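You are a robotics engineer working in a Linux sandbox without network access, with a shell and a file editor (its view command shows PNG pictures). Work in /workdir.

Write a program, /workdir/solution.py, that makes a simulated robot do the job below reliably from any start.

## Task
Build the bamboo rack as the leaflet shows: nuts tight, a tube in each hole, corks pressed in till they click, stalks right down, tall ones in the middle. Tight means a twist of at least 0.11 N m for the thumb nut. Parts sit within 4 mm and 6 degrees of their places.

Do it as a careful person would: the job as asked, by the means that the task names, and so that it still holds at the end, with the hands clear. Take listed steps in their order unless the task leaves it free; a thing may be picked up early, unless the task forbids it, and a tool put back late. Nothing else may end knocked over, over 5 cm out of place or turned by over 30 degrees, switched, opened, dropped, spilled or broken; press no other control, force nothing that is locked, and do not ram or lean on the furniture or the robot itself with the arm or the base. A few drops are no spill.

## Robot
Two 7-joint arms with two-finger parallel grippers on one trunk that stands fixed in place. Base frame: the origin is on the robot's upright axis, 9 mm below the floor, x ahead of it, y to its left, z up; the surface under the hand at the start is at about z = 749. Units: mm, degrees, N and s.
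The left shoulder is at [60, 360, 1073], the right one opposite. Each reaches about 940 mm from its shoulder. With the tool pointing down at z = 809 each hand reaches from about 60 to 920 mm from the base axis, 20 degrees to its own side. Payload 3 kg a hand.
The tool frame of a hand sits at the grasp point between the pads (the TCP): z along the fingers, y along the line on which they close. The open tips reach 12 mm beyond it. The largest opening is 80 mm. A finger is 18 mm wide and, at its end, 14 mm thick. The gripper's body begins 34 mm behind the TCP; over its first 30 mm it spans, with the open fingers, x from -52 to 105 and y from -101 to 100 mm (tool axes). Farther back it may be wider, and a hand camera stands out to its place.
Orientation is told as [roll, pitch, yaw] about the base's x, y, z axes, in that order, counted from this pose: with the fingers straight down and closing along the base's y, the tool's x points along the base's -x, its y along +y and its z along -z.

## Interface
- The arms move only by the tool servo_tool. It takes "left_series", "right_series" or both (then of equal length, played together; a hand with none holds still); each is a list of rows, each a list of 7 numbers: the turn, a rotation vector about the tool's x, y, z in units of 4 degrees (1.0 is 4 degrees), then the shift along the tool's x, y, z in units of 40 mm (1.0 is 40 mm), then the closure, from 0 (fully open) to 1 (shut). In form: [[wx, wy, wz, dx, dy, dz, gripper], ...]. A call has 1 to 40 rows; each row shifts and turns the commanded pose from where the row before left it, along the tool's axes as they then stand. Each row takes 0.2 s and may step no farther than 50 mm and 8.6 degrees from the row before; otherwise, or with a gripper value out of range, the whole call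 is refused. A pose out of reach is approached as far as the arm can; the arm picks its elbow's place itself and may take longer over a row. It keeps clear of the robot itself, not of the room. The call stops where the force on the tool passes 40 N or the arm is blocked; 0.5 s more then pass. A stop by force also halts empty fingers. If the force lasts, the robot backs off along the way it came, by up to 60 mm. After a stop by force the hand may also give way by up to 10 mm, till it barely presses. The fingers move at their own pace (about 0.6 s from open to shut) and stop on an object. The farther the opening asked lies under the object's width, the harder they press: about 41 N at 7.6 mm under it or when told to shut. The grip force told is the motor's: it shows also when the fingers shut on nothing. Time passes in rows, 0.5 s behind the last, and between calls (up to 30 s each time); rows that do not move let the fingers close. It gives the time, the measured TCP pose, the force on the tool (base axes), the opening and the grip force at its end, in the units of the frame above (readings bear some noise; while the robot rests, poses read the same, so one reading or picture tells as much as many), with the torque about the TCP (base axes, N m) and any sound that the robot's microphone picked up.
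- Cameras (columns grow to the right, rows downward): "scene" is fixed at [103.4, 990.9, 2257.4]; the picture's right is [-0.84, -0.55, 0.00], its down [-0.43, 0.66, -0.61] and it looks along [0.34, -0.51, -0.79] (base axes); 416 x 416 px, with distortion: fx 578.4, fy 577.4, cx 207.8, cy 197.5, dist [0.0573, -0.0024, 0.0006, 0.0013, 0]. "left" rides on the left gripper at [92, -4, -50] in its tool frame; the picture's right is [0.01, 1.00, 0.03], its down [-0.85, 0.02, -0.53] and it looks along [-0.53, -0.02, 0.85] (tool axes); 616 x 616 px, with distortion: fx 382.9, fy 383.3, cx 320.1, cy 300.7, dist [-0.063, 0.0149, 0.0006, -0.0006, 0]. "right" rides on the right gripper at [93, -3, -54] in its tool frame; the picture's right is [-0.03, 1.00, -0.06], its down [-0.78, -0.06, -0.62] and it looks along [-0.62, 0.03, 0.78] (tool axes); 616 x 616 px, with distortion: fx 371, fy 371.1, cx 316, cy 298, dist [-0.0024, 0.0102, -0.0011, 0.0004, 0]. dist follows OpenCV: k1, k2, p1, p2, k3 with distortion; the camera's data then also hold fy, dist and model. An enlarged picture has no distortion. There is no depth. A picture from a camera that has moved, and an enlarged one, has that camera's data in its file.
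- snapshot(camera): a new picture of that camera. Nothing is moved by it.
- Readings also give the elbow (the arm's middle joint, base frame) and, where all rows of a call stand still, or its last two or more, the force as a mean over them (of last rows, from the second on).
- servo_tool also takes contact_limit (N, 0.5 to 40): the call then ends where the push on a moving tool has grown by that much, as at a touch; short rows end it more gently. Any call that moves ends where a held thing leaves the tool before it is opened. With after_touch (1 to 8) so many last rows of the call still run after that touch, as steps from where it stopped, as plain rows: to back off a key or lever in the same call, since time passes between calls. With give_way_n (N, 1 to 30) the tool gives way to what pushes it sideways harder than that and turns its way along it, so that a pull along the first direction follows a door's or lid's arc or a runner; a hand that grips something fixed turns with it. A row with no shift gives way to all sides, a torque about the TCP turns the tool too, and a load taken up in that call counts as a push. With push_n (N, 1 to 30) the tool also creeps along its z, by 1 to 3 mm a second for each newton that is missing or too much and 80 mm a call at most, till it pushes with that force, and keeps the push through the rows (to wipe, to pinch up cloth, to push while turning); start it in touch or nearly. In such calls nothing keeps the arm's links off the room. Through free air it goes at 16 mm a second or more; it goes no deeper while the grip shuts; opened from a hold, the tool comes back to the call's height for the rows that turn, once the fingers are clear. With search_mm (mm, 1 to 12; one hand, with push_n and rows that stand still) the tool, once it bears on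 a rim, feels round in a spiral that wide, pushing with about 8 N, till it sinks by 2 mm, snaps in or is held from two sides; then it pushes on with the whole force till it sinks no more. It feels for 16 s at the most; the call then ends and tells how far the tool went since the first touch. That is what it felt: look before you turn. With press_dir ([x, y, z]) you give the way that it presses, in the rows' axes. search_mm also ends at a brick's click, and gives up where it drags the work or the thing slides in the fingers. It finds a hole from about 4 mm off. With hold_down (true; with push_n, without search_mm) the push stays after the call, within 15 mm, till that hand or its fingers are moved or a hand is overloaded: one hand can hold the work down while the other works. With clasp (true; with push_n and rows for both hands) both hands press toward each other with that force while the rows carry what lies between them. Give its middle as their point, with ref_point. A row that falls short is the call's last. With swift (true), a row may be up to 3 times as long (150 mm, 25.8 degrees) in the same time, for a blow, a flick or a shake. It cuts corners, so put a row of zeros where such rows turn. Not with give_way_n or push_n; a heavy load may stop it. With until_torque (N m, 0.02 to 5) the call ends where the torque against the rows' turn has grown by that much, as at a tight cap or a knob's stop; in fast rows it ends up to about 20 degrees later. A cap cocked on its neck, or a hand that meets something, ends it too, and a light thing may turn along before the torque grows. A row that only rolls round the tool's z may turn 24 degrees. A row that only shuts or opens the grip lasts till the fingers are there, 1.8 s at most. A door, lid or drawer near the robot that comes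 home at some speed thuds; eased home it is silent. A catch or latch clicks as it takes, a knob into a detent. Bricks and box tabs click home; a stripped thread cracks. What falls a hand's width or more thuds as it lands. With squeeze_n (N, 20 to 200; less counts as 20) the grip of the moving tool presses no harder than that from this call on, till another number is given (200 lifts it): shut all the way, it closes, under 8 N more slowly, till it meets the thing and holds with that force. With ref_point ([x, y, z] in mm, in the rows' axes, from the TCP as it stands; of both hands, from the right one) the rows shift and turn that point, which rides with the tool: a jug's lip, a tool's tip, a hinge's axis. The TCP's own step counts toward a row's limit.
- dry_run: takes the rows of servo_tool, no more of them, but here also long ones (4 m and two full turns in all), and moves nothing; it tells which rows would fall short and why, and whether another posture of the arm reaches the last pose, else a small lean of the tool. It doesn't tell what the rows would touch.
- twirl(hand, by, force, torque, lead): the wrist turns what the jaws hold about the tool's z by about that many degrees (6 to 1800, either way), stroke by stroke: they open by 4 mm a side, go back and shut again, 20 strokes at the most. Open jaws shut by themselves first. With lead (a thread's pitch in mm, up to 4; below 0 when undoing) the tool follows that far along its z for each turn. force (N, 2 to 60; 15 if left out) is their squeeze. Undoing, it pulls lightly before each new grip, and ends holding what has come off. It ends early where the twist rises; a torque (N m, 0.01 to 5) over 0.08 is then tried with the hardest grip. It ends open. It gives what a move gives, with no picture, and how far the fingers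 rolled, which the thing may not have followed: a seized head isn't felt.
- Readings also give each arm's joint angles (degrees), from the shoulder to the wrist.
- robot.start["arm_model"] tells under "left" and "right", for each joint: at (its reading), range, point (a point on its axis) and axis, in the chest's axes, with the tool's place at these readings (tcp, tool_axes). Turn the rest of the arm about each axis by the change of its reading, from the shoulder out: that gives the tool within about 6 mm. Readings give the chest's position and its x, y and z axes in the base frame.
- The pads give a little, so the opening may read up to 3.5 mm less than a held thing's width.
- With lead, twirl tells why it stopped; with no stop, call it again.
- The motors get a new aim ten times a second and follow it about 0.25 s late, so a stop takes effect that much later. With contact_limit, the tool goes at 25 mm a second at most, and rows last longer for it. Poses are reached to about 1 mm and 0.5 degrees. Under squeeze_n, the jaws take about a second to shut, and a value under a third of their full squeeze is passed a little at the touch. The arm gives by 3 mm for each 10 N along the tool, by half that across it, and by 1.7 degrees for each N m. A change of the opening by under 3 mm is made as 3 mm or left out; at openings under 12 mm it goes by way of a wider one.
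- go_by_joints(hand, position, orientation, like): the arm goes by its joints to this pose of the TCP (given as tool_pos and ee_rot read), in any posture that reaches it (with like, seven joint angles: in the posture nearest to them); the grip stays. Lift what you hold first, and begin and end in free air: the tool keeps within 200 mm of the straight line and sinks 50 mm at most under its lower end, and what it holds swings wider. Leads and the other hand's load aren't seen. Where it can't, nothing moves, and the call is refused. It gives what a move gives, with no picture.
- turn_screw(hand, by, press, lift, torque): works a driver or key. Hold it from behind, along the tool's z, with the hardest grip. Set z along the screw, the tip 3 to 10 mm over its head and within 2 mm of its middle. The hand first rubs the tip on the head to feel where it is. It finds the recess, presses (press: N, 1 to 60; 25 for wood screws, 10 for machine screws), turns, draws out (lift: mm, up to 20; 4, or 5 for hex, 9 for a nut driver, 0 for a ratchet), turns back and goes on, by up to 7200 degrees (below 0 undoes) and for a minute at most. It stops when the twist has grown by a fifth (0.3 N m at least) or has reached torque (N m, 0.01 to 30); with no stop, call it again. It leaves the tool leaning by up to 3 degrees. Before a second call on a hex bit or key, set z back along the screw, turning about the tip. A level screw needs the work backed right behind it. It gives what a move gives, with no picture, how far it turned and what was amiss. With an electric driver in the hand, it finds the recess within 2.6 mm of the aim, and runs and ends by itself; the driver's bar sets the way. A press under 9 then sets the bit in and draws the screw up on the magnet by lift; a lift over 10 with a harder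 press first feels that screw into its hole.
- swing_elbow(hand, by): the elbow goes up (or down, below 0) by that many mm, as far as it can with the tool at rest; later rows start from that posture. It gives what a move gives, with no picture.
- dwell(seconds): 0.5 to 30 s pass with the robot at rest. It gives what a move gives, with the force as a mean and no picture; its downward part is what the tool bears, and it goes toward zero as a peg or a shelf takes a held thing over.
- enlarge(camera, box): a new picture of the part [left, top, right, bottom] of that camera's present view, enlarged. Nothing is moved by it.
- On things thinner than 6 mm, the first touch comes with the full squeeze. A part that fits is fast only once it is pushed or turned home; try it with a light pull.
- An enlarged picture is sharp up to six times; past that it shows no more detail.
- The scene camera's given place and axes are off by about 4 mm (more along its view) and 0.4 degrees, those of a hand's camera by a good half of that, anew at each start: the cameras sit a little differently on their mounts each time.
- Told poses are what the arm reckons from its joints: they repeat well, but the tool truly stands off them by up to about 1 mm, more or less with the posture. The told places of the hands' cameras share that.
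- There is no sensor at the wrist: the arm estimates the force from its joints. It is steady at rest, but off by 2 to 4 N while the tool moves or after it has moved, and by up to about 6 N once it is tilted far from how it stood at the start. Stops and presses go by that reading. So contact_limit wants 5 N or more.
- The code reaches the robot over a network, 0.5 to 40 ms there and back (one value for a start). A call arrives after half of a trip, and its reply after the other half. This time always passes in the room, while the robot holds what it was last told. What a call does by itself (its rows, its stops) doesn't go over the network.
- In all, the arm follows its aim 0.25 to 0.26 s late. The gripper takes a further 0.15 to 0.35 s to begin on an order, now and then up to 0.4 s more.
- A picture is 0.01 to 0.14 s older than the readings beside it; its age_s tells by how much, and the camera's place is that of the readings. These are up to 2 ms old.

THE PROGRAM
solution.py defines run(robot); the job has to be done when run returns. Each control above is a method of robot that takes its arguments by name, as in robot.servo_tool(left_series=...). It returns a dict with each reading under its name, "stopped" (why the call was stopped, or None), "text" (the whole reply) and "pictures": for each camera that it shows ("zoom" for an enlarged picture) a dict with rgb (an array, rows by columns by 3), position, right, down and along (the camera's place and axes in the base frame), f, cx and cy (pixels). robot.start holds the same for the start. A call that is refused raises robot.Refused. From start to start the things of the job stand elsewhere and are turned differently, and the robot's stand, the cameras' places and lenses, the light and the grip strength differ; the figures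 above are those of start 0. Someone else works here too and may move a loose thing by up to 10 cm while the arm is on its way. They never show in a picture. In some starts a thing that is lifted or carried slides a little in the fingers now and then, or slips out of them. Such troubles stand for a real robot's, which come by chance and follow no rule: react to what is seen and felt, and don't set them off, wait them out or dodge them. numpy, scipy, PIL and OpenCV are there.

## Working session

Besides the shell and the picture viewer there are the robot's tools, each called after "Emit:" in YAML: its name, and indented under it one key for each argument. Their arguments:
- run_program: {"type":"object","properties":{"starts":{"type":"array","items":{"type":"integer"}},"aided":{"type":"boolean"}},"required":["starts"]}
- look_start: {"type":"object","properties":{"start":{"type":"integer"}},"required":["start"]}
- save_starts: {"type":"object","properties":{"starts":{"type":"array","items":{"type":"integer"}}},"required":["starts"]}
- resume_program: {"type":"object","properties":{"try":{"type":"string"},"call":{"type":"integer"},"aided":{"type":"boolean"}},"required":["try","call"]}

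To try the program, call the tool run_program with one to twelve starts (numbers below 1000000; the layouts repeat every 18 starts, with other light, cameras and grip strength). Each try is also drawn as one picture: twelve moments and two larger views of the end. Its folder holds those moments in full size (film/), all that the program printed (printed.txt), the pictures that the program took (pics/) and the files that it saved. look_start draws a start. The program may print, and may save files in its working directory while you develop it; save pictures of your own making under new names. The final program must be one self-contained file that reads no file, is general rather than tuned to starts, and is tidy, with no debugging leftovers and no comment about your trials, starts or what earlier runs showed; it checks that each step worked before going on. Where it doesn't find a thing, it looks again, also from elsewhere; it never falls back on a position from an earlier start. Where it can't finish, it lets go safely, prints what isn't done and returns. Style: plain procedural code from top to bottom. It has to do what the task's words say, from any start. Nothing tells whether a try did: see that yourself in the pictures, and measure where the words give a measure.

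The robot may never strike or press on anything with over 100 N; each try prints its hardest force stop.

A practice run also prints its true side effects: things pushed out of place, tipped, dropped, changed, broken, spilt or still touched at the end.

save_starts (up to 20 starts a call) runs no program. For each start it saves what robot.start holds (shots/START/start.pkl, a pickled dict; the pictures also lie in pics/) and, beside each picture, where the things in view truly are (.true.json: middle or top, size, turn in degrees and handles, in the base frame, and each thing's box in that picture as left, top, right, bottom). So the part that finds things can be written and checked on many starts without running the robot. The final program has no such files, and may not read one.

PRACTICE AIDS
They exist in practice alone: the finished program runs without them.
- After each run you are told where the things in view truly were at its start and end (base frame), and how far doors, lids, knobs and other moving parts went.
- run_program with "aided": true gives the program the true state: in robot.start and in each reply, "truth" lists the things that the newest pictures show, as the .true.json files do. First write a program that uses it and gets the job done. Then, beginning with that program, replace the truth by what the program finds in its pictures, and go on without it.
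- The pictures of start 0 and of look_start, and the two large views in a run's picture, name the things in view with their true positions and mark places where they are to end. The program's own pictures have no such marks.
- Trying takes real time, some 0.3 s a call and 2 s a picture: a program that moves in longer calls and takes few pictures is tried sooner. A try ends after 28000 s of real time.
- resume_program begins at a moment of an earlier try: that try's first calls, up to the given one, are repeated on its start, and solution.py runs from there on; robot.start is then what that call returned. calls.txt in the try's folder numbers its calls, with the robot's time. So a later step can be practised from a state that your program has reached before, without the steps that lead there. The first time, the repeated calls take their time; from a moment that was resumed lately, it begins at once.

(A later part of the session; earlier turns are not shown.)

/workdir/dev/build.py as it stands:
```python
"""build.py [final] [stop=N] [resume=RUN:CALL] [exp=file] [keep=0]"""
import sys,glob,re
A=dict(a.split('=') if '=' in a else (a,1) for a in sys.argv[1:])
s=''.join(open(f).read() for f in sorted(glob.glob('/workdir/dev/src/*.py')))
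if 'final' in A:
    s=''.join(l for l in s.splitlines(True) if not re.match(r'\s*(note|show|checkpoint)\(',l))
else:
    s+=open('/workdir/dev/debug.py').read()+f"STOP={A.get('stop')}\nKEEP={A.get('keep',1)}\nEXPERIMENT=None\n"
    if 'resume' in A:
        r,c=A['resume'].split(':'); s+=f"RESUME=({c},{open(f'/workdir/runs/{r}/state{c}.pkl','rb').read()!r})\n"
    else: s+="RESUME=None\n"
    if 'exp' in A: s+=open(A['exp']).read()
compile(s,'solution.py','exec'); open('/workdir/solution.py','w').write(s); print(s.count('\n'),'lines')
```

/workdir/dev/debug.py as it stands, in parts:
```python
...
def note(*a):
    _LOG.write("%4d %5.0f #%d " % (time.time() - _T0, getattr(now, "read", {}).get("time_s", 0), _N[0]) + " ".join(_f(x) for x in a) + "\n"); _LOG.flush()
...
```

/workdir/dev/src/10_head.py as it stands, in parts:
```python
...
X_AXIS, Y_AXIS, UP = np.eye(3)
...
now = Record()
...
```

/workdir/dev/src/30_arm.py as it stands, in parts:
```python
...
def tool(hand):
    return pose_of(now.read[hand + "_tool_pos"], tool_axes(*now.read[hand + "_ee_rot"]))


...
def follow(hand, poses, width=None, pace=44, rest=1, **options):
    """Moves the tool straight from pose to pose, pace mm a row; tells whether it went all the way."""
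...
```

```bash
cd /workdir/dev; ls ../runs/016_start19/state*; cat > /tmp/e1.py <<'E'
def EXPERIMENT():
    h='left'; now.closure[h]=1.0; note(tool(h))
    follow(h,[],rest=8,push_n=9,search_mm=2,press_dir=(-UP @ tool(h)[:3, :3]).tolist()); note(tool(h))
E
for c in 60 114 129; do cp ../runs/016_start19/state39.pkl ../runs/016_start19/state$c.pkl; done; python3 build.py resume=016_start19:60 exp=/tmp/e1.py
```

```text
../runs/016_start19/state116.pkl
../runs/016_start19/state134.pkl
../runs/016_start19/state161.pkl
../runs/016_start19/state187.pkl
../runs/016_start19/state30.pkl
../runs/016_start19/state39.pkl
../runs/016_start19/state62.pkl
../runs/016_start19/state72.pkl
../runs/016_start19/state91.pkl
1805 lines
```

Emit:
resume_program:
  try: "016_start19"
  call: 60

```text
start 19: the program ran to its end; ended at 131 s after 1 calls; force stops 0; side effects: ps sleeve2 is still touched; picture: runs/017_start19/film.png
truly, at the start (base frame, mm): rack base middle [726.0, 21.0, 794.0], turned -18.0 degrees; brass sleeve middle [731.0, 336.0, 781.0], turned -82.0 degrees; brass sleeve middle [606.0, 292.0, 781.0], turned -79.0 degrees; tube rail middle [687.0, 350.0, 770.0], turned -96.0 degrees; glass tube middle [761.0, 460.0, 805.0], turned 20.0 degrees; glass tube middle [754.0, 410.0, 805.0], turned 3.0 degrees; glass tube middle [852.0, 337.0, 797.0], turned -73.0 degrees; glass tube middle [741.0, 298.0, 805.0], turned 40.0 degrees; short bamboo stalk middle [801.0, -131.0, 760.0], turned 81.0 degrees; tall bamboo stalk middle [781.0, -248.0, 862.0], turned 90.0 degrees; tall bamboo stalk middle [832.0, -377.0, 763.0], turned -41.0 degrees; short bamboo stalk middle [792.0, -325.0, 846.0], turned 165.0 degrees; thumb nut middle [616.0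, -136.0, 762.0], turned 158.0 degrees; thumb nut middle [609.0, -279.0, 762.0], turned -38.0 degrees; cork middle [683.0, -140.0, 766.0], turned 47.0 degrees; cork middle [695.0, -235.0, 766.0], turned 130.0 degrees
truly, at the end (base frame, mm): rack base middle [653.0, 30.0, 794.0], turned -58.0 degrees; brass sleeve middle [731.0, 336.0, 781.0], turned -82.0 degrees; brass sleeve middle [592.0, 128.0, 794.0], turned -87.0 degrees; tube rail middle [687.0, 350.0, 770.0], turned -96.0 degrees; glass tube middle [761.0, 460.0, 805.0], turned 20.0 degrees; glass tube middle [754.0, 410.0, 805.0], turned 3.0 degrees; glass tube middle [852.0, 337.0, 797.0], turned -73.0 degrees; glass tube middle [741.0, 298.0, 805.0], turned 40.0 degrees; short bamboo stalk middle [800.0, -131.0, 760.0], turned 81.0 degrees; tall bamboo stalk middle [781.0, -248.0, 862.0], turned 90.0 degrees; tall bamboo stalk middle [832.0, -377.0, 763.0], turned -41.0 degrees; short bamboo stalk middle [792.0, -325.0, 846.0], turned 165.0 degrees; thumb nut middle [616.0, -136.0, 762.0], turned 158.0 degrees; thumb nut middle [609.0, -279.0, 762.0], turned -38.0 degrees; cork middle [683.0, -140.0, 766.0], turned 47.0 degrees; cork middle [695.0, -235.0, 766.0], turned 130.0 degrees
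```

Emit:
resume_program:
  try: "016_start19"
  call: 114

```text
start 19: the program ran to its end; ended at 225 s after 1 calls; force stops 0; side effects: none; picture: runs/018_start19/film.png
truly, at the start (base frame, mm): rack base middle [726.0, 21.0, 794.0], turned -18.0 degrees; brass sleeve middle [731.0, 336.0, 781.0], turned -82.0 degrees; brass sleeve middle [606.0, 292.0, 781.0], turned -79.0 degrees; tube rail middle [687.0, 350.0, 770.0], turned -96.0 degrees; glass tube middle [761.0, 460.0, 805.0], turned 20.0 degrees; glass tube middle [754.0, 410.0, 805.0], turned 3.0 degrees; glass tube middle [852.0, 337.0, 797.0], turned -73.0 degrees; glass tube middle [741.0, 298.0, 805.0], turned 40.0 degrees; short bamboo stalk middle [801.0, -131.0, 760.0], turned 81.0 degrees; tall bamboo stalk middle [781.0, -248.0, 862.0], turned 90.0 degrees; tall bamboo stalk middle [832.0, -377.0, 763.0], turned -41.0 degrees; short bamboo stalk middle [792.0, -325.0, 846.0], turned 165.0 degrees; thumb nut middle [616.0, -136.0, 762.0], turned 158.0 degrees; thumb nut middle [609.0, -279.0, 762.0], turned -38.0 degrees; cork middle [683.0, -140.0, 766.0], turned 47.0 degrees; cork middle [695.0, -235.0, 766.0], turned 130.0 degrees
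truly, at the end (base frame, mm): rack base middle [653.0, 30.0, 794.0], turned -58.0 degrees; brass sleeve middle [718.0, -36.0, 776.0], turned 135.0 degrees; brass sleeve middle [592.0, 128.0, 794.0], turned -88.0 degrees; tube rail middle [687.0, 350.0, 770.0], turned -96.0 degrees; glass tube middle [761.0, 460.0, 805.0], turned 20.0 degrees; glass tube middle [754.0, 410.0, 805.0], turned 3.0 degrees; glass tube middle [852.0, 337.0, 797.0], turned -73.0 degrees; glass tube middle [741.0, 298.0, 805.0], turned 40.0 degrees; short bamboo stalk middle [800.0, -131.0, 760.0], turned 81.0 degrees; tall bamboo stalk middle [781.0, -248.0, 862.0], turned 90.0 degrees; tall bamboo stalk middle [832.0, -377.0, 763.0], turned -41.0 degrees; short bamboo stalk middle [792.0, -325.0, 846.0], turned 165.0 degrees; thumb nut middle [616.0, -136.0, 762.0], turned 158.0 degrees; thumb nut middle [609.0, -279.0, 762.0], turned -38.0 degrees; cork middle [683.0, -140.0, 766.0], turned 47.0 degrees; cork middle [695.0, -235.0, 766.0], turned 130.0 degrees
```

```bash
cd /workdir; cat runs/01[78]_start19/log.txt | cut -c1-400
```

```text
  92   125 #60 <[591.6 126.8 871.1] z[0 0 -1] x160>
       130 #61 . servo l 8 [[push_n 9] [search_mm 2] [press_dir [0 0 1]]] -> [591.9 127.1 812.9] F[-1.6 0.2 0.4] w12.7 the left tool went since the first touch: [0.1, 0.5, -58.1] | stopped in row 8 (left hand): it sank and bears again, or is held from two sides; the commanded pose is now the measured one
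 100   130 #61 <[591.9 127.1 812.9] z[0.01 0 -1] x160>
 100   130 #61 END
  82   212 #60 <[652.1 30.4 899] z[0.01 0 -1] x123>
       225 #61 . servo l 8 [[push_n 9] [search_mm 2] [press_dir [0 -0.01 1]]] -> [652.3 30.1 819.1] F[0.1 -0.6 0.4] w0.0 
  90   225 #61 <[652.3 30.1 819.1] z[0.01 0 -1] x123>
  90   225 #61 END
```

```bash
cd /workdir; wc -l dev/src/*.py; cat dev/build.py; cat dev/debug.py
```

```text
  171 dev/src/10_head.py
  127 dev/src/20_shapes.py
  114 dev/src/30_arm.py
  204 dev/src/40_view.py
  266 dev/src/50_find.py
  367 dev/src/60_plan.py
  232 dev/src/70_moves.py
  261 dev/src/80_steps.py
 1742 total
"""build.py [final] [stop=N] [resume=RUN:CALL] [exp=file] [keep=0]"""
import sys,glob,re
A=dict(a.split('=') if '=' in a else (a,1) for a in sys.argv[1:])
s=''.join(open(f).read() for f in sorted(glob.glob('/workdir/dev/src/*.py')))
if 'final' in A:
    s=''.join(l for l in s.splitlines(True) if not re.match(r'\s*(note|show|checkpoint)\(',l))
else:
    s+=open('/workdir/dev/debug.py').read()+f"STOP={A.get('stop')}\nKEEP={A.get('keep',1)}\nEXPERIMENT=None\n"
    if 'resume' in A:
        r,c=A['resume'].split(':'); s+=f"RESUME=({c},{open(f'/workdir/runs/{r}/state{c}.pkl','rb').read()!r})\n"
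    else: s+="RESUME=None\n"
    if 'exp' in A: s+=open(A['exp']).read()
compile(s,'solution.py','exec'); open('/workdir/solution.py','w').write(s); print(s.count('\n'),'lines')

# ================= development aids (not part of the final program)
import pickle, time, traceback, os
_LOG = open("log.txt", "w"); _T0 = time.time(); _N = [0, 0]
def _f(v):
    if isinstance(v, np.ndarray) and v.shape == (4, 4):
        e = Rotation.from_matrix(v[:3, :3]).as_matrix()
        return "<%s z%s x%s>" % (_f(v[:3, 3]), _f(np.round(e[:, 2], 2) + 0), int(heading(e[:, 0])))
    if isinstance(v, (list, tuple, np.ndarray)): return "[" + " ".join(_f(x) for x in v) + "]"
    if isinstance(v, (float, np.floating)): return ("%.2f" % v if abs(v) < 10 else "%.1f" % v).rstrip("0").rstrip(".")
    return str(v)
def note(*a):
    _LOG.write("%4d %5.0f #%d " % (time.time() - _T0, getattr(now, "read", {}).get("time_s", 0), _N[0]) + " ".join(_f(x) for x in a) + "\n"); _LOG.flush()
def show(tag, views, bodies):
    ims = []
    for view in views:
        im = view.rgb.copy()
        for b in bodies:
            P, _ = shown_edges(view, [b], max(.5, 6 * pixel_size(view, b.pose[:3, 3])), [o for o in bodies if o is not b])
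            for u in project(view, P): cv2.circle(im, (int(u[0] * 8), int(u[1] * 8)), 5, (255, 0, 255), -1, cv2.LINE_AA, 3)
        ims.append(im[::-1, ::-1])
    _N[1] += 1
    cv2.imwrite("d%03d_%s.jpg" % (_N[1], tag), np.hstack(ims)[..., ::-1]); note("pic", _N[1], tag)
    if KEEP: pickle.dump(dict(scale=now.scale, views=[dict(jpg=cv2.imencode(".jpg", v.rgb, [1, 97, cv2.IMWRITE_JPEG_SAMPLING_FACTOR, cv2.IMWRITE_JPEG_SAMPLING_FACTOR_444])[1], pose=v.pose, f=v.f, centre=v.centre, hand=v.hand, hands=v.hands) for v in views], bodies=bodies, state=_state()), open("d%03d.pkl" % _N[1], "wb"))
def _state():
    s = {k: v for k, v in vars(now).items() if k != "robot"}
    s["read"] = {k: v for k, v in s["read"].items() if k != "pictures"}
    s["lens"] = {h: Record(f=v.f, centre=v.centre, size=v.size, pose=v.pose) for h, v in s["lens"].items()}
    return s
class _Stop(BaseException): pass
def checkpoint(*a):
    note("=====", *a); pickle.dump(_state(), open("state%d.pkl" % _N[0], "wb"))
    if STOP is not None and len(now.mounted) >= STOP: raise _Stop
class _Robot:
    def __init__(s, r): s.r = r; s.start = r.start; s.Refused = r.Refused
    def __getattr__(s, name):
        def f(**k):
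            try: r = getattr(s.r, name)(**k)
            except s.r.Refused as e: _N[0] += 1; note("REFUSED", name, e); raise
            _N[0] += 1
            if name not in ("snapshot", "enlarge"):
                h = k.get("hand") or ("left" if "left_series" in k else "right")
                extra = [l for l in r["text"].split("\n") if l and not l.startswith(("left_", "right_", "chest", "time_s")) and "joints allow" not in l and "stops so far" not in l]
                _LOG.write("     %5.0f #%d . %s %s %s %s -> %s F%s w%s %s\n" % (r.get("time_s", 0), _N[0], name[:5], h[0], len(k.get(h + "_series", [])), _f([(a, b) for a, b in k.items() if "series" not in a and a != "hand"]), _f(r.get(h + "_tool_pos")), _f(r.get(h + "_contact_force")), r.get(h + "_grip_width"), " | ".join(extra).replace("the force on the tool changed by as much as was asked; the commanded pose now lies on the row's line, as far along as the tool got", "CONTACT")))
            return r
        return f
_run = run
def run(robot):
    try:
        if RESUME:
            vars(now).update(pickle.loads(RESUME[1])); _N[0] = RESUME[0]; now.robot = _Robot(robot); now.read.update(robot.start)
            (EXPERIMENT or build)()
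        else: _run(_Robot(robot))
    except _Stop: pass
    except Exception: note(traceback.format_exc()); print("CRASH", traceback.format_exc()[-600:])
    note("END")
```

```bash
cd /workdir/dev/src; cat 10_head.py 20_shapes.py 30_arm.py
```

```text
"""Builds the bamboo rack: sleeves, rail, thumb nuts, tubes, corks and stalks, in the leaflet's order.

The hand cameras calibrate themselves on a survey of the table. Things are found by matching
their outlines to the edges in several pictures. One hand carries a part while the other watches
it from the side, so that it is lined up with its seat before it goes in.

Lengths are in mm and angles in degrees. A pose is a 4 x 4 matrix in the base frame.
"""
from functools import cache
from itertools import combinations, product
from math import hypot
from types import SimpleNamespace as Record

import cv2
import numpy as np
from scipy.spatial import cKDTree
from scipy.spatial.distance import cdist
from scipy.spatial.transform import Rotation

HANDS = ("left", "right")
OTHER = {"left": "right", "right": "left"}
SIDE = {"left": 1, "right": -1}
X_AXIS, Y_AXIS, UP = np.eye(3)

# The kit at its nominal size. The origin of a thing is the middle of its foot.
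HOLES = (-75, -25, 25, 75)
RODS = (-112.5, 112.5)
BASE_TOP, POCKET_FLOOR, RAIL_FOOT, RAIL_TOP, ROD_TOP = 21.0, 12.0, 69.0, 77.5, 89.6
TUBE_LENGTH, TUBE_FLOOR, CORK_PLUG, CORK_LENGTH = 96.2, 4.4, 8.8, 20.0
TUBE_TOP = POCKET_FLOOR + TUBE_LENGTH
MAT = 7.6
STEM = {"short stalk": 133.5, "tall stalk": 167.0}
LEAVES = 41.0
STALK_TINT, TUBE_TINT = 0.18, 0.07
HOLDER = {"tube": "tube holder", "short stalk": "stalk holder", "tall stalk": "stalk holder"}

# Solids as (is round, middle x, middle y, half x, half y, lowest z, highest z).
SOLIDS = {
    "base": [(False, 0, 0, 130, 41, 1.5, BASE_TOP)] + [(True, x, 0, 2.87, 2.87, BASE_TOP, ROD_TOP - 1) for x in RODS],
    "rail": [(False, 0, 0, 124.15, 21.15, 0, 8.5)],
    "sleeve": [(True, 0, 0, 6.7, 6.7, 0.4, 47.6)],
    "nut": [(True, 0, 0, 10.15, 10.15, 4.2, 12.3), (True, 0, 0, 6.05, 6.05, 0.3, 4.2)],
    "tube": [(True, 0, 0, 13.45, 13.45, 1.5, TUBE_LENGTH)],
    "cork": [(True, 0, 0, 14.4, 14.4, CORK_PLUG, 19.5), (True, 0, 0, 10.1, 10.1, 1.0, CORK_PLUG)],
    "short stalk": [(True, 0, 0, 5.55, 5.55, 0.3, STEM["short stalk"])],
    "tall stalk": [(True, 0, 0, 5.55, 5.55, 0.3, STEM["tall stalk"])],
    "stalk holder": [(True, 0, 0, 11.25, 11.25, 0, 38.5)],
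    "tube holder": [(True, 0, 0, 19.3, 19.3, 0, 14)],
    "mat": [(False, 0, 0, 123, 128.5, 0, MAT)],
    "rests": [(False, x, -18, 7, 22, 0, 17.5) for x in (-50, 50)] + [(True, x, -90, 6, 6, 0, 24.5) for x in (-34, 34)],
    "hole": [],
}
# Further circles that show on a thing, as (middle x, z, radius).
CIRCLES = {
    "base": [(x, BASE_TOP, 14.6) for x in HOLES],
    "rail": [(x, 8.5, 14.3) for x in HOLES] + [(x, 8.5, 3.65) for x in RODS],
    "sleeve": [(0, 0.2, 3.6), (0, 47.8, 3.6)],
    "nut": [(0, 0.2, 3.1), (0, 12.4, 3.1)],
    "tube": [(0, TUBE_LENGTH, 10.8)],
    "cork": [(0, 0, 6.4), (0, CORK_LENGTH, 8.1)],
    "short stalk": [(0, 22 + 33.3 * k, 5.9) for k in range(4)],
    "tall stalk": [(0, 22 + 33.3 * k, 5.9) for k in range(5)],
    "stalk holder": [(0, 38.5, 6.3)],
    "tube holder": [(0, 14, 14)],
    "hole": [(0, 0, 14.5)],
}

# The leaflet's steps as (kind, x and z of its foot on the base).
STEPS = ([("sleeve", x, BASE_TOP) for x in RODS] + [("rail", 0, RAIL_FOOT)] + [("nut", x, RAIL_TOP) for x in RODS]
         + [("tube", x, POCKET_FLOOR) for x in HOLES] + [("cork", x, TUBE_TOP - CORK_PLUG) for x in HOLES]
         + [("tall stalk" if abs(x) < 50 else "short stalk", x, POCKET_FLOOR + TUBE_FLOOR) for x in (-75, 75, -25, 25)])
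# The height at which the foot of a part meets the rack.
ENTRY = {"sleeve": ROD_TOP, "rail": ROD_TOP, "nut": ROD_TOP, "tube": RAIL_TOP, "cork": TUBE_TOP,
         **dict.fromkeys(STEM, TUBE_TOP - CORK_PLUG + CORK_LENGTH)}
HOVER = 12.0
# How far above its place a part comes to rest until it is screwed down or pressed in.
PROUD = {"nut": 5.8, "cork": 2.0}
PITCH, TWIST = 1.0, 0.28
# The part that takes another in, where that is not the base.
HOST = {"tube": "rail", "cork": "tube", **dict.fromkeys(STEM, "cork")}

# The pads' middle lies this far ahead of the TCP; long parts are held at these heights, the best first.
PAD_AHEAD, PAD_HALF = 3.2, 8.8
GRIP_HEIGHTS = {"sleeve": (39, 24), "tube": (84, 48, 12), "short stalk": (119, 85, 45), "tall stalk": (122, 152, 137, 90, 50)}
# Places, as (back along the tool, up), that a hand passes on its way to and from a grip.
APPROACH = 55
SWEEP = ((0, 0), (0, 12), (12, 0), (0, 26), (26, 0), (0, 42), (42, 0), (0, 60), (0, 85), (APPROACH, 0), (APPROACH, 35), (APPROACH, 70))
# Views of each half of the table as (outward shift of the aim, outward azimuth, elevation, distance).
SURVEY = ((-290, 0, 58, 400), (-200, -20, 82, 400), (0, 60, 55, 420), (0, 0, 52, 430), (50, 0, 85, 400), (0, -85, 58, 410))

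# What the program knows at present; run() fills it.
now = Record()


class Setback(Exception):
    """A step did not work out."""


# ---------------------------------------------------------------- poses

def unit(v):
    return v / np.maximum(np.linalg.norm(v, axis=-1, keepdims=True), 1e-9)


def turn(axis, degrees):
    return Rotation.from_rotvec(unit(np.asarray(axis, float)) * np.radians(degrees)).as_matrix()


def turn_onto(a, b):
    """The least rotation that takes direction a to direction b."""
    axis = np.cross(a, b)
    if np.linalg.norm(axis) < 1e-9:
        axis = np.cross(a, X_AXIS if abs(a[0]) < 0.9 else Y_AXIS)
    return turn(axis, angle_between(a, b))


def angle_between(a, b):
    return np.degrees(np.arctan2(np.linalg.norm(np.cross(a, b)), np.dot(a, b)))


def heading(v):
    return np.degrees(np.arctan2(v[1], v[0]))


def pose_of(position, axes=np.eye(3)):
    pose = np.eye(4)
    pose[:3, :3], pose[:3, 3] = axes, position
    return pose


def shifted(pose, by):
    return pose_of(pose[:3, 3] + by, pose[:3, :3])


def inverse(pose):
    return pose_of(-pose[:3, 3] @ pose[:3, :3], pose[:3, :3].T)


def to_world(pose, points):
    return np.asarray(points) @ pose[:3, :3].T + pose[:3, 3]


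def to_local(pose, points):
    return (np.asarray(points) - pose[:3, 3]) @ pose[:3, :3]


def tool_axes(roll=0.0, pitch=0.0, yaw=0.0):
    return Rotation.from_euler("xyz", [roll, pitch, yaw], degrees=True).as_matrix() @ np.diag([-1.0, 1.0, -1.0])


def difference(pose, goal):
    """Shift and rotation vector (radians) that lead from one pose to another."""
    return np.r_[goal[:3, 3] - pose[:3, 3], Rotation.from_matrix(goal[:3, :3] @ pose[:3, :3].T).as_rotvec()]


def advanced(pose, step):
    return pose_of(pose[:3, 3] + step[:3], Rotation.from_rotvec(step[3:]).as_matrix() @ pose[:3, :3])


def tilt(pose):
    return angle_between(pose[:3, 2], UP)


def grid(*ranges):
    return np.stack(np.meshgrid(*ranges, indexing="ij"), -1).reshape(-1, len(ranges)).astype(float)


def span(reach, step):
    return np.arange(-int(reach / step), int(reach / step) + 1) * step


# ---------------------------------------------------------------- shapes

def make_body(kind, pose, solids, circles=(), score=0.0):
    """A rigid body. Its ball, given by the height of its middle and its radius, holds all its solids."""
    middle = (min([s[5] for s in solids], default=0) + max([s[6] for s in solids], default=0)) / 2
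    radius = max([hypot(abs(x) + half_x, abs(y) + half_y, max(middle - low, high - middle))
                  for _, x, y, half_x, half_y, low, high in solids], default=0)
    return Record(kind=kind, pose=pose, solids=solids, circles=circles, score=score, ball=(middle, radius))


def thing(kind, pose, score=0.0):
    solids = [(s[0], *(now.scale * np.array(s[1:]))) for s in SOLIDS[kind]]
    return make_body(kind, pose, solids, now.scale * np.array(CIRCLES.get(kind, [])), score)


def with_leaves(body):
    if body.kind not in STEM:
        return body
    stem = body.solids[0][6]
    return make_body(body.kind, body.pose, body.solids + [(True, 0, 0, 9, 9, stem, stem + 14),
                                                          (True, 0, 0, 16, 16, stem + 14, length_of(body.kind))])


def placed(body, pose):
    return Record(**{**vars(body), "pose": pose})


def length_of(kind):
    return now.scale * (STEM[kind] + LEAVES if kind in STEM else max([s[6] for s in SOLIDS[kind]], default=0))


def middle_of(body):
    return to_world(body.pose, UP * length_of(body.kind) / 2)


def gripper(pose, opening):
    """A hand as solids: pads, finger shanks, body, side box, camera, bracket and wrist."""
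    fingers = [(False, 0, side * (opening / 2 + y), half_x, half_y, low, high)
               for y, half_x, half_y, low, high in ((6.7, 8.8, 6.7, -5.6, 12.0), (11, 9.5, 8, -14, -5.6),
                                                    (16.5, 10.5, 8.5, -34, -14)) for side in (-1, 1)]
    body = [(False, 0, 0, 21, 103, -130, -34), (False, -40, 0, 13, 17, -86, -43), (False, 93, 0, 24, 22, -90, -42),
            (False, 52, 0, 30, 17, -104, -68), (True, 0, 0, 46, 46, -305, -95), (False, 0, 62, 30, 30, -162, -120)]
    return make_body("hand", pose, fingers + body)


def surface(solids, spacing):
    points = []
    for is_round, x, y, half_x, half_y, low, high in solids:
        half = np.array([half_x, half_y, (high - low) / 2])
        cube = grid(*[np.linspace(-1, 1, int(2 * size / spacing) + 2) for size in half])
        cube = cube[abs(cube).max(1) == 1]
        if is_round:
            cube[:, :2] = unit(cube[:, :2]) * abs(cube[:, :2]).max(1, keepdims=True)
        points.append(cube * half + [x, y, (low + high) / 2])
    return np.vstack(points)


def distance_to(body, points):
    """How far points lie outside a body (below zero: inside it)."""
    local = to_local(body.pose, points)
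    nearest = np.full(len(local), np.inf)
    for is_round, x, y, half_x, half_y, low, high in body.solids:
        dx, dy = abs(local[:, 0] - x), abs(local[:, 1] - y)
        dx, dy = (np.hypot(dx, dy) - half_x, -np.inf) if is_round else (dx - half_x, dy - half_y)
        dz = np.maximum(low - local[:, 2], local[:, 2] - high)
        outside = np.sqrt(np.maximum(dx, 0) ** 2 + np.maximum(dy, 0) ** 2 + np.maximum(dz, 0) ** 2)
        nearest = np.minimum(nearest, outside + np.minimum(np.maximum(np.maximum(dx, dy), dz), 0))
    return nearest


def hidden(points, eye, bodies):
    """Which points cannot be seen from the eye because one of the bodies is in the way."""
    blocked = np.zeros(len(points), bool)
    sight = unit(points - eye)
    for body in bodies:
        toward = body.pose[:3, 3] + body.ball[0] * body.pose[:3, 2] - eye
        near = np.flatnonzero((sight @ toward) ** 2 > toward @ toward - body.ball[1] ** 2)
        if not len(near):
            continue
        grow = 0.6 if body.kind == "hand" else -0.12
        start = to_local(body.pose, eye)
        ray = to_local(body.pose, points[near]) - start + 1e-9
        for is_round, x, y, half_x, half_y, low, high in body.solids:
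            origin = start - [x, y, (low + high) / 2]
            half = np.array([half_x, half_y, (high - low) / 2]) + grow
            enter, leave = -origin / ray - half / abs(ray), -origin / ray + half / abs(ray)
            if is_round:
                a, b = (ray[:, :2] ** 2).sum(1), ray[:, :2] @ origin[:2]
                root = b * b - a * (origin[:2] @ origin[:2] - half[0] ** 2)
                root = np.sign(root) * np.sqrt(abs(root))
                enter[:, 0], leave[:, 0] = (-b - root) / a, (-b + root) / a
            blocked[near] |= (0 < enter.max(1)) & (enter.max(1) < np.minimum(leave.min(1), 1))
    return blocked


def line_edge(a, b, spacing):
    a, b = np.array(a, float), np.array(b, float)
    count = int(max(2, np.linalg.norm(b - a) / spacing))
    return np.c_[a + (np.arange(count)[:, None] + 0.5) / count * (b - a), np.tile(unit(b - a), (count, 1))]


def circle_edge(x, y, z, radius, spacing):
    a = np.linspace(0, 2 * np.pi, int(max(8, 2 * np.pi * radius / spacing)), endpoint=False)
    return np.c_[x + radius * np.cos(a), y + radius * np.sin(a), z + 0 * a, -np.sin(a), np.cos(a), 0 * a]


def outline(body, eye, spacing):
    """Points and tangents of the edges that a body shows to the eye."""
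    seen_from = to_local(body.pose, eye)
    edges = [circle_edge(x, 0, z, radius, spacing) for x, z, radius in body.circles]
    for is_round, x, y, half_x, half_y, low, high in body.solids:
        if is_round:
            edges += [circle_edge(x, y, z, half_x, spacing) for z in (low, high)]
            dx, dy = seen_from[0] - x, seen_from[1] - y
            aside = np.arccos(min(1.0, half_x / max(np.hypot(dx, dy), 1e-6)))
            corners = [(x + half_x * np.cos(a), y + half_x * np.sin(a))
                       for a in np.arctan2(dy, dx) + np.array([-aside, aside]) if aside > 0]
        else:
            corners = [(x + i * half_x, y + j * half_y) for i, j in ((-1, -1), (-1, 1), (1, 1), (1, -1))]
            edges += [line_edge((*corners[i - 1], z), (*corners[i], z), spacing) for i in range(4) for z in (low, high)]
        edges += [line_edge((*corner, low), (*corner, high), spacing) for corner in corners]
    edges = np.vstack(edges)
    points, tangents = to_world(body.pose, edges[:, :3]), edges[:, 3:] @ body.pose[:3, :3].T
    keep = ~hidden(points, eye, [body]) & (abs((unit(points - eye) * tangents).sum(1)) < 0.96)
    return points[keep], tangents[keep]


# ---------------------------------------------------------------- arms

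def call(control, **arguments):
    reply = getattr(now.robot, control)(**arguments)
    now.read.update(reply)
    now.clicked |= any(line.startswith("heard") and ("snap" in line or "click" in line) for line in reply["text"].splitlines())
    return reply


def tool(hand):
    return pose_of(now.read[hand + "_tool_pos"], tool_axes(*now.read[hand + "_ee_rot"]))


def opening(hand):
    return now.read[hand + "_grip_width"]


def joints(hand):
    return np.array(now.read[hand + "_joint angles"], float)


def shoulder(hand):
    return to_world(now.chest, now.arms[hand]["point"][0])


def backed(pose, by):
    return shifted(pose, -by * pose[:3, 2])


def kinematics(hand, angles):
    """For rows of joint angles: the tool's poses, and a point on and the direction of each joint's axis."""
    model = now.arms[hand]
    pose, points, axes = np.tile(now.chest, (len(angles), 1, 1)), [], []
    for point, axis, change in zip(np.array(model["point"]), unit(np.array(model["axis"])), (angles - model["at"]).T):
        points.append(pose[:, :3, :3] @ point + pose[:, :3, 3])
        axes.append(pose[:, :3, :3] @ axis)
        step = np.tile(np.eye(4), (len(angles), 1, 1))
        step[:, :3, :3] = Rotation.from_rotvec(np.radians(change)[:, None] * axis).as_matrix()
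        step[:, :3, 3] = point - step[:, :3, :3] @ point
        pose = pose @ step
    return pose @ pose_of(model["tcp"], np.transpose(model["tool_axes"])), np.stack(points, 1), np.stack(axes, 1)


def solve(hand, goals, guess):
    """Joint angles, elbow up, for tool poses; and how awkward each is, which is infinite where it is out of reach."""
    low, high = np.transpose(now.arms[hand]["range"])
    angles = guess + np.zeros((len(goals), 7))
    for step in range(22):
        poses, points, axes = kinematics(hand, angles)
        twist = Rotation.from_matrix(goals[:, :3, :3] @ poses[:, :3, :3].transpose(0, 2, 1))
        error = np.c_[(goals[:, :3, 3] - poses[:, :3, 3]) / 300, twist.as_rotvec()]
        if step == 0:
            angles[:, 6] += 2 * np.degrees(np.arctan2((twist.as_quat()[:, :3] * axes[:, 6]).sum(1), twist.as_quat()[:, 3]))
        else:
            slope = np.concatenate([np.cross(axes, poses[:, None, :3, 3] - points) / 300, axes], 2)
            ease = -np.radians(angles) * [0, 0, 0.8, 0, 0.1, 0, 0] * (step < 16)
            wanted = error - np.einsum("nj,nji->ni", ease, slope)
            change = ease + (slope @ np.linalg.solve(slope.transpose(0, 2, 1) @ slope + 0.002 * np.eye(6), wanted[..., None]))[..., 0]
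            angles += np.degrees(change) / np.maximum(1, abs(change).max(1, keepdims=True) / 0.5)
        angles[:, 6] = (angles[:, 6] - (low[6] + high[6]) / 2 + 180) % 360 + (low[6] + high[6]) / 2 - 180
        angles[:, :6] = np.clip(angles[:, :6], np.maximum(low[:6] + 6, [-180, -180, -180, 33, -180, -180]), high[:6] - 6)
    room = np.minimum(angles - low, high - angles)
    awkward = (np.maximum(0, 1 - room / [30, 30, 30, 50, 70, 40, 45]) ** 2).sum(1) * 4 + np.maximum(0, 1 - angles[:, 3] / 55) * 3
    return angles, np.where((abs(error).max(1) < 0.003) & (room[:, 6] > 15), awkward, np.inf)


def postures(hand, goals):
    """As solve, with the forearm rolled over where that is the only way."""
    goals = np.reshape(goals, (-1, 4, 4))
    angles, awkward = np.zeros((len(goals), 7)), np.full(len(goals), np.inf)
    wrists = goals[:, :3, 3] - 207 * goals[:, :3, 2] - shoulder(hand)
    near = np.linalg.norm(wrists, axis=1) < 800
    swivel = np.outer(heading(wrists.T), np.eye(7)[0]) * now.arms[hand]["axis"][0][2]
    for forearm_roll, steepest in ((0, -1.1), (110, -0.8), (-110, -0.8)):
        chosen = near & np.isinf(awkward) & (goals[:, 2, 2] > steepest) & (goals[:, 2, 2] < 0.1)
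        if chosen.any():
            angles[chosen], awkward[chosen] = solve(hand, goals[chosen], swivel[chosen] + [0, 25, 0, 90, forearm_roll, 65, 0])
    return angles, awkward


def follow(hand, poses, width=None, pace=44, rest=1, **options):
    """Moves the tool straight from pose to pose, pace mm a row; tells whether it went all the way."""
    if width is not None:
        now.closure[hand] = float(np.clip(1 - width / 80, 0, 1))
    rows, at = [], tool(hand)
    for goal in poses:
        step = difference(at, goal)
        count = int(max(np.linalg.norm(step[:3]), 300 * np.linalg.norm(step[3:])) / pace) + 1
        for _ in range(count):
            rows.append([*np.degrees(step[3:]) @ at[:3, :3] / count / 4, *step[:3] @ at[:3, :3] / count / 40, now.closure[hand]])
            at = advanced(at, step / count)
    rows = np.array(rows + [[0] * 6 + [now.closure[hand]]] * rest).tolist()
    for first in range(0, len(rows), 40):
        if call("servo_tool", **{hand + "_series": rows[first:first + 40]}, **options)["stopped"]:
            return False
    return True


def miss(hand, goal):
    """How far the tool is from a pose; a degree counts as a millimetre."""
    step = difference(tool(hand), goal)
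    return max(np.linalg.norm(step[:3]), np.degrees(np.linalg.norm(step[3:])))


def settle(hand, goal, within=0.35):
    for _ in range(3):
        if miss(hand, goal) > within:
            follow(hand, [goal], pace=10)


def set_jaws(hand, width, **options):
    follow(hand, [], width, rest=2, **options)
```

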